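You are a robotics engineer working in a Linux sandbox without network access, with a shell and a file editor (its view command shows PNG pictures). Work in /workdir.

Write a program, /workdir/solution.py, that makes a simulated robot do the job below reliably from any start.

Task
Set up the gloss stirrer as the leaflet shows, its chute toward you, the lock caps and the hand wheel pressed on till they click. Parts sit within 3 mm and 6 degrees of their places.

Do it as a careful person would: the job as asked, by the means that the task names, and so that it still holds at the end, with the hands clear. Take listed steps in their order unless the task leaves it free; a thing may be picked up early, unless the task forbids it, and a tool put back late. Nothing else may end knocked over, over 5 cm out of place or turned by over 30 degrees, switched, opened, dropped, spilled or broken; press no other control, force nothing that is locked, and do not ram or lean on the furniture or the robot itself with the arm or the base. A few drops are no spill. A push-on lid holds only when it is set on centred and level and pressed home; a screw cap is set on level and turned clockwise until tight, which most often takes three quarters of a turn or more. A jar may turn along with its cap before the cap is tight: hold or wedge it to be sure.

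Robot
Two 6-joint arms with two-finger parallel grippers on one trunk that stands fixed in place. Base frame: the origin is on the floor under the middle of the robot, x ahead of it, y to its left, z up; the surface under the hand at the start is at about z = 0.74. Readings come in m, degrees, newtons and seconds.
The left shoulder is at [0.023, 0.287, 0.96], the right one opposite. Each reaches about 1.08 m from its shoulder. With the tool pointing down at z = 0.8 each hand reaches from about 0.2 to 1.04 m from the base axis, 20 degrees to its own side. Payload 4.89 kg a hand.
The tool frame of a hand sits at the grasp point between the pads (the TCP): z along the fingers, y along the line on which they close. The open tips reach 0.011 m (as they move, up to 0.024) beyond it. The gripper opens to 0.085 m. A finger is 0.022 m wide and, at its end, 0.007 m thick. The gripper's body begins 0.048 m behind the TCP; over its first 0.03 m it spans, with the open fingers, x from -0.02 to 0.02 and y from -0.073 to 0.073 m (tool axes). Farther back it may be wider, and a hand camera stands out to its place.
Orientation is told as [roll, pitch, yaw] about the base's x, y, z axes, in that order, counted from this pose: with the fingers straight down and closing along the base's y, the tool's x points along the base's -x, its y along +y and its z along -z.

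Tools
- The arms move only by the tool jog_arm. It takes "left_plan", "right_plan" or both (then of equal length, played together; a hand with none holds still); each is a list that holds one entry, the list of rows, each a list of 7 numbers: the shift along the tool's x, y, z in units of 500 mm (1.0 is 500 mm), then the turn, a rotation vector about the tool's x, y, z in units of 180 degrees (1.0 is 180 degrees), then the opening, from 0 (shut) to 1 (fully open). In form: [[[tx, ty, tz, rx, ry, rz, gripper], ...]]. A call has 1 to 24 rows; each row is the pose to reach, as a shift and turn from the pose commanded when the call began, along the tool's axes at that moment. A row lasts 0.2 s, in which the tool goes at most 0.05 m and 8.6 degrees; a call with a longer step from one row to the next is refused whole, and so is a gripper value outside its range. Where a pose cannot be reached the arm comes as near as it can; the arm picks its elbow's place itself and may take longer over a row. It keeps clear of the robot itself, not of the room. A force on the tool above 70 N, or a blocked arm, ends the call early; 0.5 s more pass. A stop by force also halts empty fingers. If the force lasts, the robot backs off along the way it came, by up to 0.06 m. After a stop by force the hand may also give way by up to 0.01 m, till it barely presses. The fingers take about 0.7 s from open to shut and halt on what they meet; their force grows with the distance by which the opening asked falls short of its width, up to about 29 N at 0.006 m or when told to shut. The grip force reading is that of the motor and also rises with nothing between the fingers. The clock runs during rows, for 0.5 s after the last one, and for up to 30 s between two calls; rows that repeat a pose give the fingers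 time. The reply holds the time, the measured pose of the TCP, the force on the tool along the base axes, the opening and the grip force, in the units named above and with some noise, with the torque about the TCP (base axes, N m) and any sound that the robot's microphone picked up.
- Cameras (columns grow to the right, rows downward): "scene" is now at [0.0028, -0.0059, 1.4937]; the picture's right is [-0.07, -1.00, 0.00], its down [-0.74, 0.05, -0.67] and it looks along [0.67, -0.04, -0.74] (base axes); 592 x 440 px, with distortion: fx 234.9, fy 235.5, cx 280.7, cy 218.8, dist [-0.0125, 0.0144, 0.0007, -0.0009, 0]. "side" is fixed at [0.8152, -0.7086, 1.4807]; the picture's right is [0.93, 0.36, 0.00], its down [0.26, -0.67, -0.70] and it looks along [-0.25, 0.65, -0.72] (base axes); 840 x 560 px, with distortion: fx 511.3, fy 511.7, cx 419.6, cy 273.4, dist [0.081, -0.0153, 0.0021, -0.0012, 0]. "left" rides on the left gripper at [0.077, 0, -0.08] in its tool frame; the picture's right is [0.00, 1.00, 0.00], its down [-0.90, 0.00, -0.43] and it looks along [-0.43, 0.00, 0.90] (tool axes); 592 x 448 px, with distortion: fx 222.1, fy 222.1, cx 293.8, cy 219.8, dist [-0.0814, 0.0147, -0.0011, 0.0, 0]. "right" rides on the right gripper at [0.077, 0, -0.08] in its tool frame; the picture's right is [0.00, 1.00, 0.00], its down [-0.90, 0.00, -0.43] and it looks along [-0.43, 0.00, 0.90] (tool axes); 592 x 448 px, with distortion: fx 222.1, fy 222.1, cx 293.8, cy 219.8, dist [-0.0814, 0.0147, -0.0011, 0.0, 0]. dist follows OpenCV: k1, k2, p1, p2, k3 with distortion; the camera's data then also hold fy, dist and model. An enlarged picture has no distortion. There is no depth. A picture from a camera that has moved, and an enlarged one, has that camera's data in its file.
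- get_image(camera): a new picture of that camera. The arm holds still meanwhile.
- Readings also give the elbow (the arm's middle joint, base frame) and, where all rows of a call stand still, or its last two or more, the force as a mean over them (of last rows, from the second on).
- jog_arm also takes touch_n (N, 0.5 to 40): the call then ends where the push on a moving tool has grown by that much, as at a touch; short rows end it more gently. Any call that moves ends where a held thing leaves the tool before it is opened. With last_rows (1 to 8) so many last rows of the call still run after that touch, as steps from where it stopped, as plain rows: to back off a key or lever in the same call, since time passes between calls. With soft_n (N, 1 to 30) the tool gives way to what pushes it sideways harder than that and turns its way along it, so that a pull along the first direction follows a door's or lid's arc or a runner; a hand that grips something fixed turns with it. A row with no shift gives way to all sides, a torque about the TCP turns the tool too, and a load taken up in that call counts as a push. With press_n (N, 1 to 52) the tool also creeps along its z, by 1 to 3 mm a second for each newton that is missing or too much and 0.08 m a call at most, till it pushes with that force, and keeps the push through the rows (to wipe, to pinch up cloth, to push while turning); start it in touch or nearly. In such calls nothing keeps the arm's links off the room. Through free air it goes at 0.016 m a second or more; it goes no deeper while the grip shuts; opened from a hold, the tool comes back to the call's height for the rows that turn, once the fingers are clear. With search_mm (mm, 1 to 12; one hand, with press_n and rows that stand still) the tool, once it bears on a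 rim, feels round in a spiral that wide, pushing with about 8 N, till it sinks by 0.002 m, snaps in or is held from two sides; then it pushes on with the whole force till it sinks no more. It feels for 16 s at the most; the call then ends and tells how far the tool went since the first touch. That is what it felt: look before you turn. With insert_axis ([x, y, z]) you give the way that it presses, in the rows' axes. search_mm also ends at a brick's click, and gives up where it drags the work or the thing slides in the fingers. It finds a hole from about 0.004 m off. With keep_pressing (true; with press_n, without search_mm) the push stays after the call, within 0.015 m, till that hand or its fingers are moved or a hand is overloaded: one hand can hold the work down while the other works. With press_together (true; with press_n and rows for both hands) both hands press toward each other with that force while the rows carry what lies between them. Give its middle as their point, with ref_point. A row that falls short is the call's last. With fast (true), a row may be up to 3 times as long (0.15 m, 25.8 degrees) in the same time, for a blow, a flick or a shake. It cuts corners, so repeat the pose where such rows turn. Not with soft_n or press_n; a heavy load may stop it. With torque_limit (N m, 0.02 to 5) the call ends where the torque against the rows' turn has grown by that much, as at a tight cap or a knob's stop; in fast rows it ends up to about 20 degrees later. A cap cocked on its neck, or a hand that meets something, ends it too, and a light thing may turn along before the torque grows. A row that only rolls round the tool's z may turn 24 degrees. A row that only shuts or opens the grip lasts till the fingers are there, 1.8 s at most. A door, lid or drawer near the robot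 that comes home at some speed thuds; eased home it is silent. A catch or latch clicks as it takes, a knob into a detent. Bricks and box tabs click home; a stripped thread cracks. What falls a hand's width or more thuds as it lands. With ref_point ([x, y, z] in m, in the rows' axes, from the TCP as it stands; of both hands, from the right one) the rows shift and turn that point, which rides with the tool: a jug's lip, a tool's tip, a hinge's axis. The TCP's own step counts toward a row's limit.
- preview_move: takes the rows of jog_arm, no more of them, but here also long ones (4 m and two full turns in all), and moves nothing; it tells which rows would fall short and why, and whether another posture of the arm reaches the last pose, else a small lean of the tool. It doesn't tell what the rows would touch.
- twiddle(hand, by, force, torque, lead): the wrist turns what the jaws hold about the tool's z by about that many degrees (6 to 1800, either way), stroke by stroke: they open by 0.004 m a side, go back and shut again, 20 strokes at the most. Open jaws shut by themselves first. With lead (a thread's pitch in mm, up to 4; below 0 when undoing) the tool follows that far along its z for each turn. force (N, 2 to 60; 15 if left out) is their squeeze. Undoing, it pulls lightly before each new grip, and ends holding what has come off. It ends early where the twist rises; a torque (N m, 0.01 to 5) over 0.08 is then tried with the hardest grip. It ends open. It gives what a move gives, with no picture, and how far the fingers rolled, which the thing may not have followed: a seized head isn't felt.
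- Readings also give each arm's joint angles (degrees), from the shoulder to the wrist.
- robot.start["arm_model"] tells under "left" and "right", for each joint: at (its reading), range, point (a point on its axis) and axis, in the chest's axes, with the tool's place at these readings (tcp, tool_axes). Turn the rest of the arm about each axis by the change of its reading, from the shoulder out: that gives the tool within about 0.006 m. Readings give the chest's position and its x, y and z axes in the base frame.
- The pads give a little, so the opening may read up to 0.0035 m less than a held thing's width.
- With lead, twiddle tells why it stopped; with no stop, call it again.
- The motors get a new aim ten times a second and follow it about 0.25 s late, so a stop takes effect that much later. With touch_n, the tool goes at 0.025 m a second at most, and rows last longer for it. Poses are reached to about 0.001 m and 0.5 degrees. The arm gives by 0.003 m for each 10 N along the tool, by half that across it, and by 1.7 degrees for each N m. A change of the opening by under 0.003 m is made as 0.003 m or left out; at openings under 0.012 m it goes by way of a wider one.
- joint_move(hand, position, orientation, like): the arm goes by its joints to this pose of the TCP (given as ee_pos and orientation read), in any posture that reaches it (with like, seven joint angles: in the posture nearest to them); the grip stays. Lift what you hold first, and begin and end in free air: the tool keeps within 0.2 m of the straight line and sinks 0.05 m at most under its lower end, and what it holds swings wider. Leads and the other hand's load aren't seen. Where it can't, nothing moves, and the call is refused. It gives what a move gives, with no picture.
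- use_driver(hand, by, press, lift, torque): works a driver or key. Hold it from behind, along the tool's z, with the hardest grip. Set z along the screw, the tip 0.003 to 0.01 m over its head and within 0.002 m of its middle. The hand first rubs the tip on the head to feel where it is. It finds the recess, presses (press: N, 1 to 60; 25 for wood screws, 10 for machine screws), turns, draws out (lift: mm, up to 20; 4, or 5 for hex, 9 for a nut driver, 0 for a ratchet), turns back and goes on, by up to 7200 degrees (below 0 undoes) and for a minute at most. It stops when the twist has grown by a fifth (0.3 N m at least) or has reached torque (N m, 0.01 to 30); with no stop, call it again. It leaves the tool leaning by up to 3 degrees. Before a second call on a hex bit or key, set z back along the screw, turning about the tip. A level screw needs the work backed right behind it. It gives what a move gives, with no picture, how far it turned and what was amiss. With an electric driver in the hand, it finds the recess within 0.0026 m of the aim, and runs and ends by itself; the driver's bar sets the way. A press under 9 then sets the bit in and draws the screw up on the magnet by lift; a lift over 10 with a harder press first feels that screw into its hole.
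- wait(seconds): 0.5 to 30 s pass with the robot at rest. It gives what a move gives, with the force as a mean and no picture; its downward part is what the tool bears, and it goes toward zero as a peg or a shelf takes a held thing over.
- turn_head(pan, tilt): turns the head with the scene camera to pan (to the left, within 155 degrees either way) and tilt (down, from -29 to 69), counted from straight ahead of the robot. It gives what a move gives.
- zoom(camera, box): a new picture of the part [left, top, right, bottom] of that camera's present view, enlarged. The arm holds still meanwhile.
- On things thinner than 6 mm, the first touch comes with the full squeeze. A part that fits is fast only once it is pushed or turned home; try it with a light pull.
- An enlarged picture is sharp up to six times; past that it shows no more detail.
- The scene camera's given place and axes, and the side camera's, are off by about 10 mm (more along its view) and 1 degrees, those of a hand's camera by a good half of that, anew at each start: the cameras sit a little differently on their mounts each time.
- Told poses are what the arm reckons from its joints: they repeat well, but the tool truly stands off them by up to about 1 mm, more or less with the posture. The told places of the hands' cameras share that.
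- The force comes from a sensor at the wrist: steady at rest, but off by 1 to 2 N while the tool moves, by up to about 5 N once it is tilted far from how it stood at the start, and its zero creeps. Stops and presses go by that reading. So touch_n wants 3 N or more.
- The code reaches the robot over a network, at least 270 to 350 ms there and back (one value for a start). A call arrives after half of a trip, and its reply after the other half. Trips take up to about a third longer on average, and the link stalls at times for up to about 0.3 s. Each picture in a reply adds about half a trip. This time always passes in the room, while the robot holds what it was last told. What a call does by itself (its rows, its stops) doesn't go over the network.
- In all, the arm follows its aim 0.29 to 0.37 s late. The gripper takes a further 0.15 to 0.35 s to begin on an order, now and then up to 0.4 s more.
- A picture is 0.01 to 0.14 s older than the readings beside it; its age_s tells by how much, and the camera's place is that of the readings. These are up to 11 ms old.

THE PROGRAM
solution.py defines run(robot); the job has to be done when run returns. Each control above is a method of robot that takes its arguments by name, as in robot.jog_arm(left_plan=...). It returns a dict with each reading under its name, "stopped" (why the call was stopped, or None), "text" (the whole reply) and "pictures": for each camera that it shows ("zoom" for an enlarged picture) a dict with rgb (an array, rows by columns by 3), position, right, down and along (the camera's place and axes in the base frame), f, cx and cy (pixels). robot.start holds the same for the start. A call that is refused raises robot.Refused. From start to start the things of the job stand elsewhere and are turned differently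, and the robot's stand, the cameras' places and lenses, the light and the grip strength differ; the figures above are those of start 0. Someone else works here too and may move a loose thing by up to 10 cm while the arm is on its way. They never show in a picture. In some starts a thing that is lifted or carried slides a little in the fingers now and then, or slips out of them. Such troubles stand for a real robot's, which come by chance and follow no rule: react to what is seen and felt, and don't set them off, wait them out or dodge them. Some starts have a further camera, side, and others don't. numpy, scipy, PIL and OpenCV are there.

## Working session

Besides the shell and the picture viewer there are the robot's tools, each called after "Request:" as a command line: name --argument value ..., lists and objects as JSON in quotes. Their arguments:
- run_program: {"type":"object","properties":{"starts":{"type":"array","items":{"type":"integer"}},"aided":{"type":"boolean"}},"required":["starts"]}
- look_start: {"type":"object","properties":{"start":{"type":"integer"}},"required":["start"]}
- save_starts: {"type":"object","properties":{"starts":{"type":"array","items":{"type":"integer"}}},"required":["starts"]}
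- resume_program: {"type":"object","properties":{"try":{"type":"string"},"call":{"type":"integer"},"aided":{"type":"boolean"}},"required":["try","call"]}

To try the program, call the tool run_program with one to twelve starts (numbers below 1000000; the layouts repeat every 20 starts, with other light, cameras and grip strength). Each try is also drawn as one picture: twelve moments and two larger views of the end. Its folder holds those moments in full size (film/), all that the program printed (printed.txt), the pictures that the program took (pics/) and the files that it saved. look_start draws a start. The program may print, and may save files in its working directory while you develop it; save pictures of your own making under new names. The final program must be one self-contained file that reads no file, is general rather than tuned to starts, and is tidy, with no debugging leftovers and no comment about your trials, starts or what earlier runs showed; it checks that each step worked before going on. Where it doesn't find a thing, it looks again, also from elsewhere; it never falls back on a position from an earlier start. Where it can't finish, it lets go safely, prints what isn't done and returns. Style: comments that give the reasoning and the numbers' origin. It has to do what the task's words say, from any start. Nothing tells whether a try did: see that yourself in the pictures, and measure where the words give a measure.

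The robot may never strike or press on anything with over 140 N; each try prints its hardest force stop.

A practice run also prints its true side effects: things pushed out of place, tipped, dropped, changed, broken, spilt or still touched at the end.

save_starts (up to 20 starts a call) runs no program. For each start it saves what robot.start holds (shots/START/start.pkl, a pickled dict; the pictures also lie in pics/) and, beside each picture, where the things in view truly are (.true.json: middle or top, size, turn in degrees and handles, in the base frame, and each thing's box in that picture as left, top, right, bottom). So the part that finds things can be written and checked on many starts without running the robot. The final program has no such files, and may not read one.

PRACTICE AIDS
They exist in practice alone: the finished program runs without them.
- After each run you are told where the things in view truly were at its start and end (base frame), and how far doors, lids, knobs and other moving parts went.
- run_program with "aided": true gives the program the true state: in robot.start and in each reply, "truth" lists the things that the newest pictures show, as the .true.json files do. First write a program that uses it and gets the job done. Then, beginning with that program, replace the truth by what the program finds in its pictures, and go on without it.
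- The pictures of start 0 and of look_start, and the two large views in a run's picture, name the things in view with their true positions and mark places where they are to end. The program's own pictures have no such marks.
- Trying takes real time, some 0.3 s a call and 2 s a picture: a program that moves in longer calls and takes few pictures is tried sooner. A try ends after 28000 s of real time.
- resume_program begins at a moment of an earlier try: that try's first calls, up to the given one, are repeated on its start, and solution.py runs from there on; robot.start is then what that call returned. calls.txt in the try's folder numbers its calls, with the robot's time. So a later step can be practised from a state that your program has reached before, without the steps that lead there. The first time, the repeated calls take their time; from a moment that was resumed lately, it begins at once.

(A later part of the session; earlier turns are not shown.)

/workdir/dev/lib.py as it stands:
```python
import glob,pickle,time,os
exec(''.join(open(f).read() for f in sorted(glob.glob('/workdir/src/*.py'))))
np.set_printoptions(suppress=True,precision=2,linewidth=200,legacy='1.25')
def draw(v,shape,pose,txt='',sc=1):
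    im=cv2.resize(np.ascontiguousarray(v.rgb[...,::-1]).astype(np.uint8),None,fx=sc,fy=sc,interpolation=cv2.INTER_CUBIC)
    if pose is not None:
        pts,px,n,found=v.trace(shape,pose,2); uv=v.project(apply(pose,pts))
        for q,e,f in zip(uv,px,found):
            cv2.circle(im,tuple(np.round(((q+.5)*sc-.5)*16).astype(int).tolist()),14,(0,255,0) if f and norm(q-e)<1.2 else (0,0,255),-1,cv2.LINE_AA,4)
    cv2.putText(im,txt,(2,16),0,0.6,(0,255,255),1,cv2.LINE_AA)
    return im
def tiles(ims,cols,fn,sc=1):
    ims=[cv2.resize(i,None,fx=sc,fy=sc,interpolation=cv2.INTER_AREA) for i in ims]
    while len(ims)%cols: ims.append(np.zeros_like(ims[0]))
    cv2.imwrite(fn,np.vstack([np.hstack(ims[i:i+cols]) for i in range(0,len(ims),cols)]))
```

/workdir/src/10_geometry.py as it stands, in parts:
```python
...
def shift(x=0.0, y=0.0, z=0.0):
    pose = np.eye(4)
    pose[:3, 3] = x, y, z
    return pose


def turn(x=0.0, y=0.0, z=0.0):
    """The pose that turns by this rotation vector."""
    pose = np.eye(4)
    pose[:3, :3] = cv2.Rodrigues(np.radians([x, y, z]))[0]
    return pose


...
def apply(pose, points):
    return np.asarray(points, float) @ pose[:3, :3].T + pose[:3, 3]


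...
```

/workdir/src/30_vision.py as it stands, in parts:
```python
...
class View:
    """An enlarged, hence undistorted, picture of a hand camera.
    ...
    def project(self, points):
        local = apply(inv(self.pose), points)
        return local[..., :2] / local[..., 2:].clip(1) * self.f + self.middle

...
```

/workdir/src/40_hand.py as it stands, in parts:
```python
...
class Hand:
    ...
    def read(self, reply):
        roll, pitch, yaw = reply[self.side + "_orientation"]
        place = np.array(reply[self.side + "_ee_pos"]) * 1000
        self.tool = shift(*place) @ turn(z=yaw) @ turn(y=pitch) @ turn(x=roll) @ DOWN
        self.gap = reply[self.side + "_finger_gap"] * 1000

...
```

View /tmp/a.png

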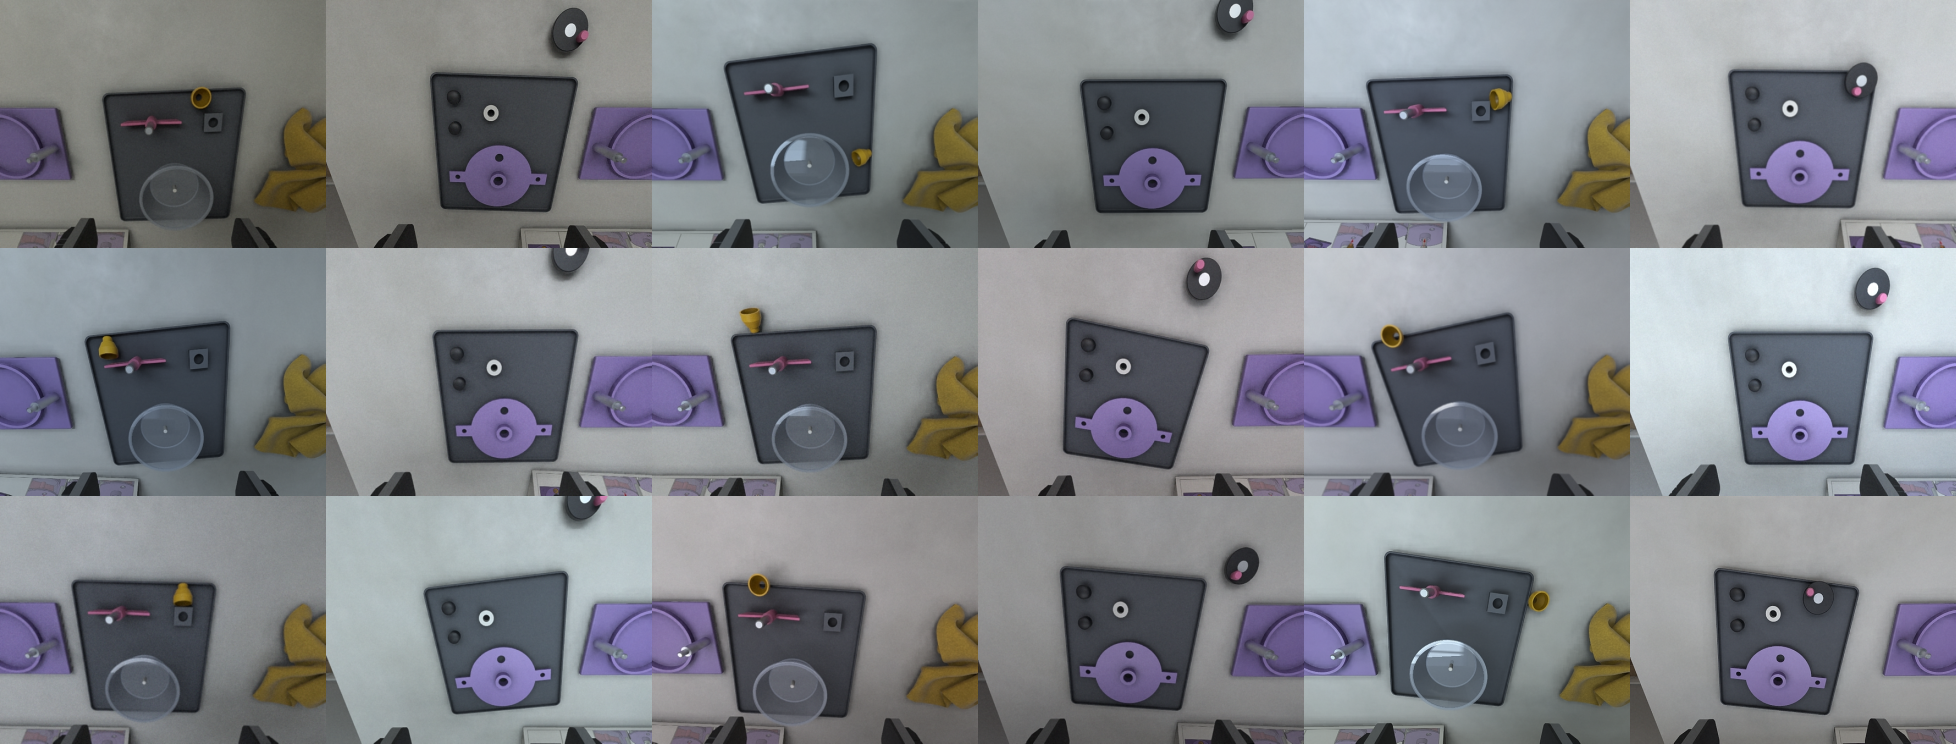

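```bash
cd /workdir && cat > dev/t5.py <<'E'
exec(open('/workdir/dev/lib.py').read())
ims=[]
for f in sorted(glob.glob('runs/00[78]_*/data.pkl'))[1:4]:
    d,truth=pickle.load(open(f,'rb'))
    V={s:View(p,me) for s,k,p,me,t in d if k=='over'}
    for s,n in(('left','bowl tray'),('right','stirrer lid tray')):
        t=[t for t in truth if t['name']==n][0]; print(t)
        P=shift(t['centre'][0]*1000,t['centre'][1]*1000,740)@turn(z=t['yaw']+90)
        xs,ys=np.meshgrid(np.arange(-150,150,.5),np.arange(-150,150,.5))
        z=12 if len(ims)<4 else 22
        px=V[s].project(apply(P,np.dstack([xs,ys,0*xs+z]))).astype(np.float32)
        im=(cv2.remap(V[s].rgb,px,None,cv2.INTER_CUBIC)*1.7).clip(0,255).astype(np.uint8)[...,::-1].copy()
        for k in range(-140,141,20):
            for a in(0,590): cv2.line(im,(300+2*k,a),(300+2*k,a+10),(0,255,255)); cv2.line(im,(a,300+2*k),(a+10,300+2*k),(0,255,255))
        ims.append(im)
    for s,k,p,me,t in d:
        if s=='left': g=p['rgb'].mean(2); print(k,np.median(p['rgb'][g>=np.percentile(g,70)],axis=0),end=' ')
    print()
tiles(ims,3,'/tmp/a.png',1)
E
python3 dev/t5.py
```

```text
{'name': 'bowl tray', 'centre': [0.67, 0.288, 0.751], 'size': [0.25, 0.27, 0.022], 'yaw': -84.0, 'tilt': 0, 'foot_top_z': [0.74, 0.762]}
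{'name': 'stirrer lid tray', 'centre': [0.708, -0.26, 0.746], 'size': [0.25, 0.27, 0.012], 'yaw': -90.0, 'tilt': 0, 'foot_top_z': [0.74, 0.752]}
cal [133. 141. 144.] cal [152. 161. 163.] cal [145. 154. 165.] cal [169. 180. 184.] cal [163. 174. 178.] over [152. 163. 165.] 
{'name': 'bowl tray', 'centre': [0.654, 0.206, 0.751], 'size': [0.25, 0.27, 0.022], 'yaw': -88.0, 'tilt': 0, 'foot_top_z': [0.74, 0.762]}
{'name': 'stirrer lid tray', 'centre': [0.645, -0.314, 0.746], 'size': [0.25, 0.27, 0.012], 'yaw': -90.0, 'tilt': 0, 'foot_top_z': [0.74, 0.752]}
cal [162. 172. 181.] cal [182. 193. 204.] cal [176. 188. 205.] cal [180. 190. 200.] cal [185. 196. 207.] over [177. 188. 198.] 
{'name': 'bowl tray', 'centre': [0.609, 0.351, 0.751], 'size': [0.25, 0.27, 0.022], 'yaw': -85.0, 'tilt': 0, 'foot_top_z': [0.74, 0.762]}
{'name': 'stirrer lid tray', 'centre': [0.612, -0.201, 0.746], 'size': [0.25, 0.27, 0.012], 'yaw': -89.0, 'tilt': 0, 'foot_top_z': [0.74, 0.752]}
cal [134. 145. 152.] cal [144. 155. 163.] cal [154. 167. 177.] cal [150. 161. 170.] cal [171. 184. 194.] over [145. 156. 163.] 
```

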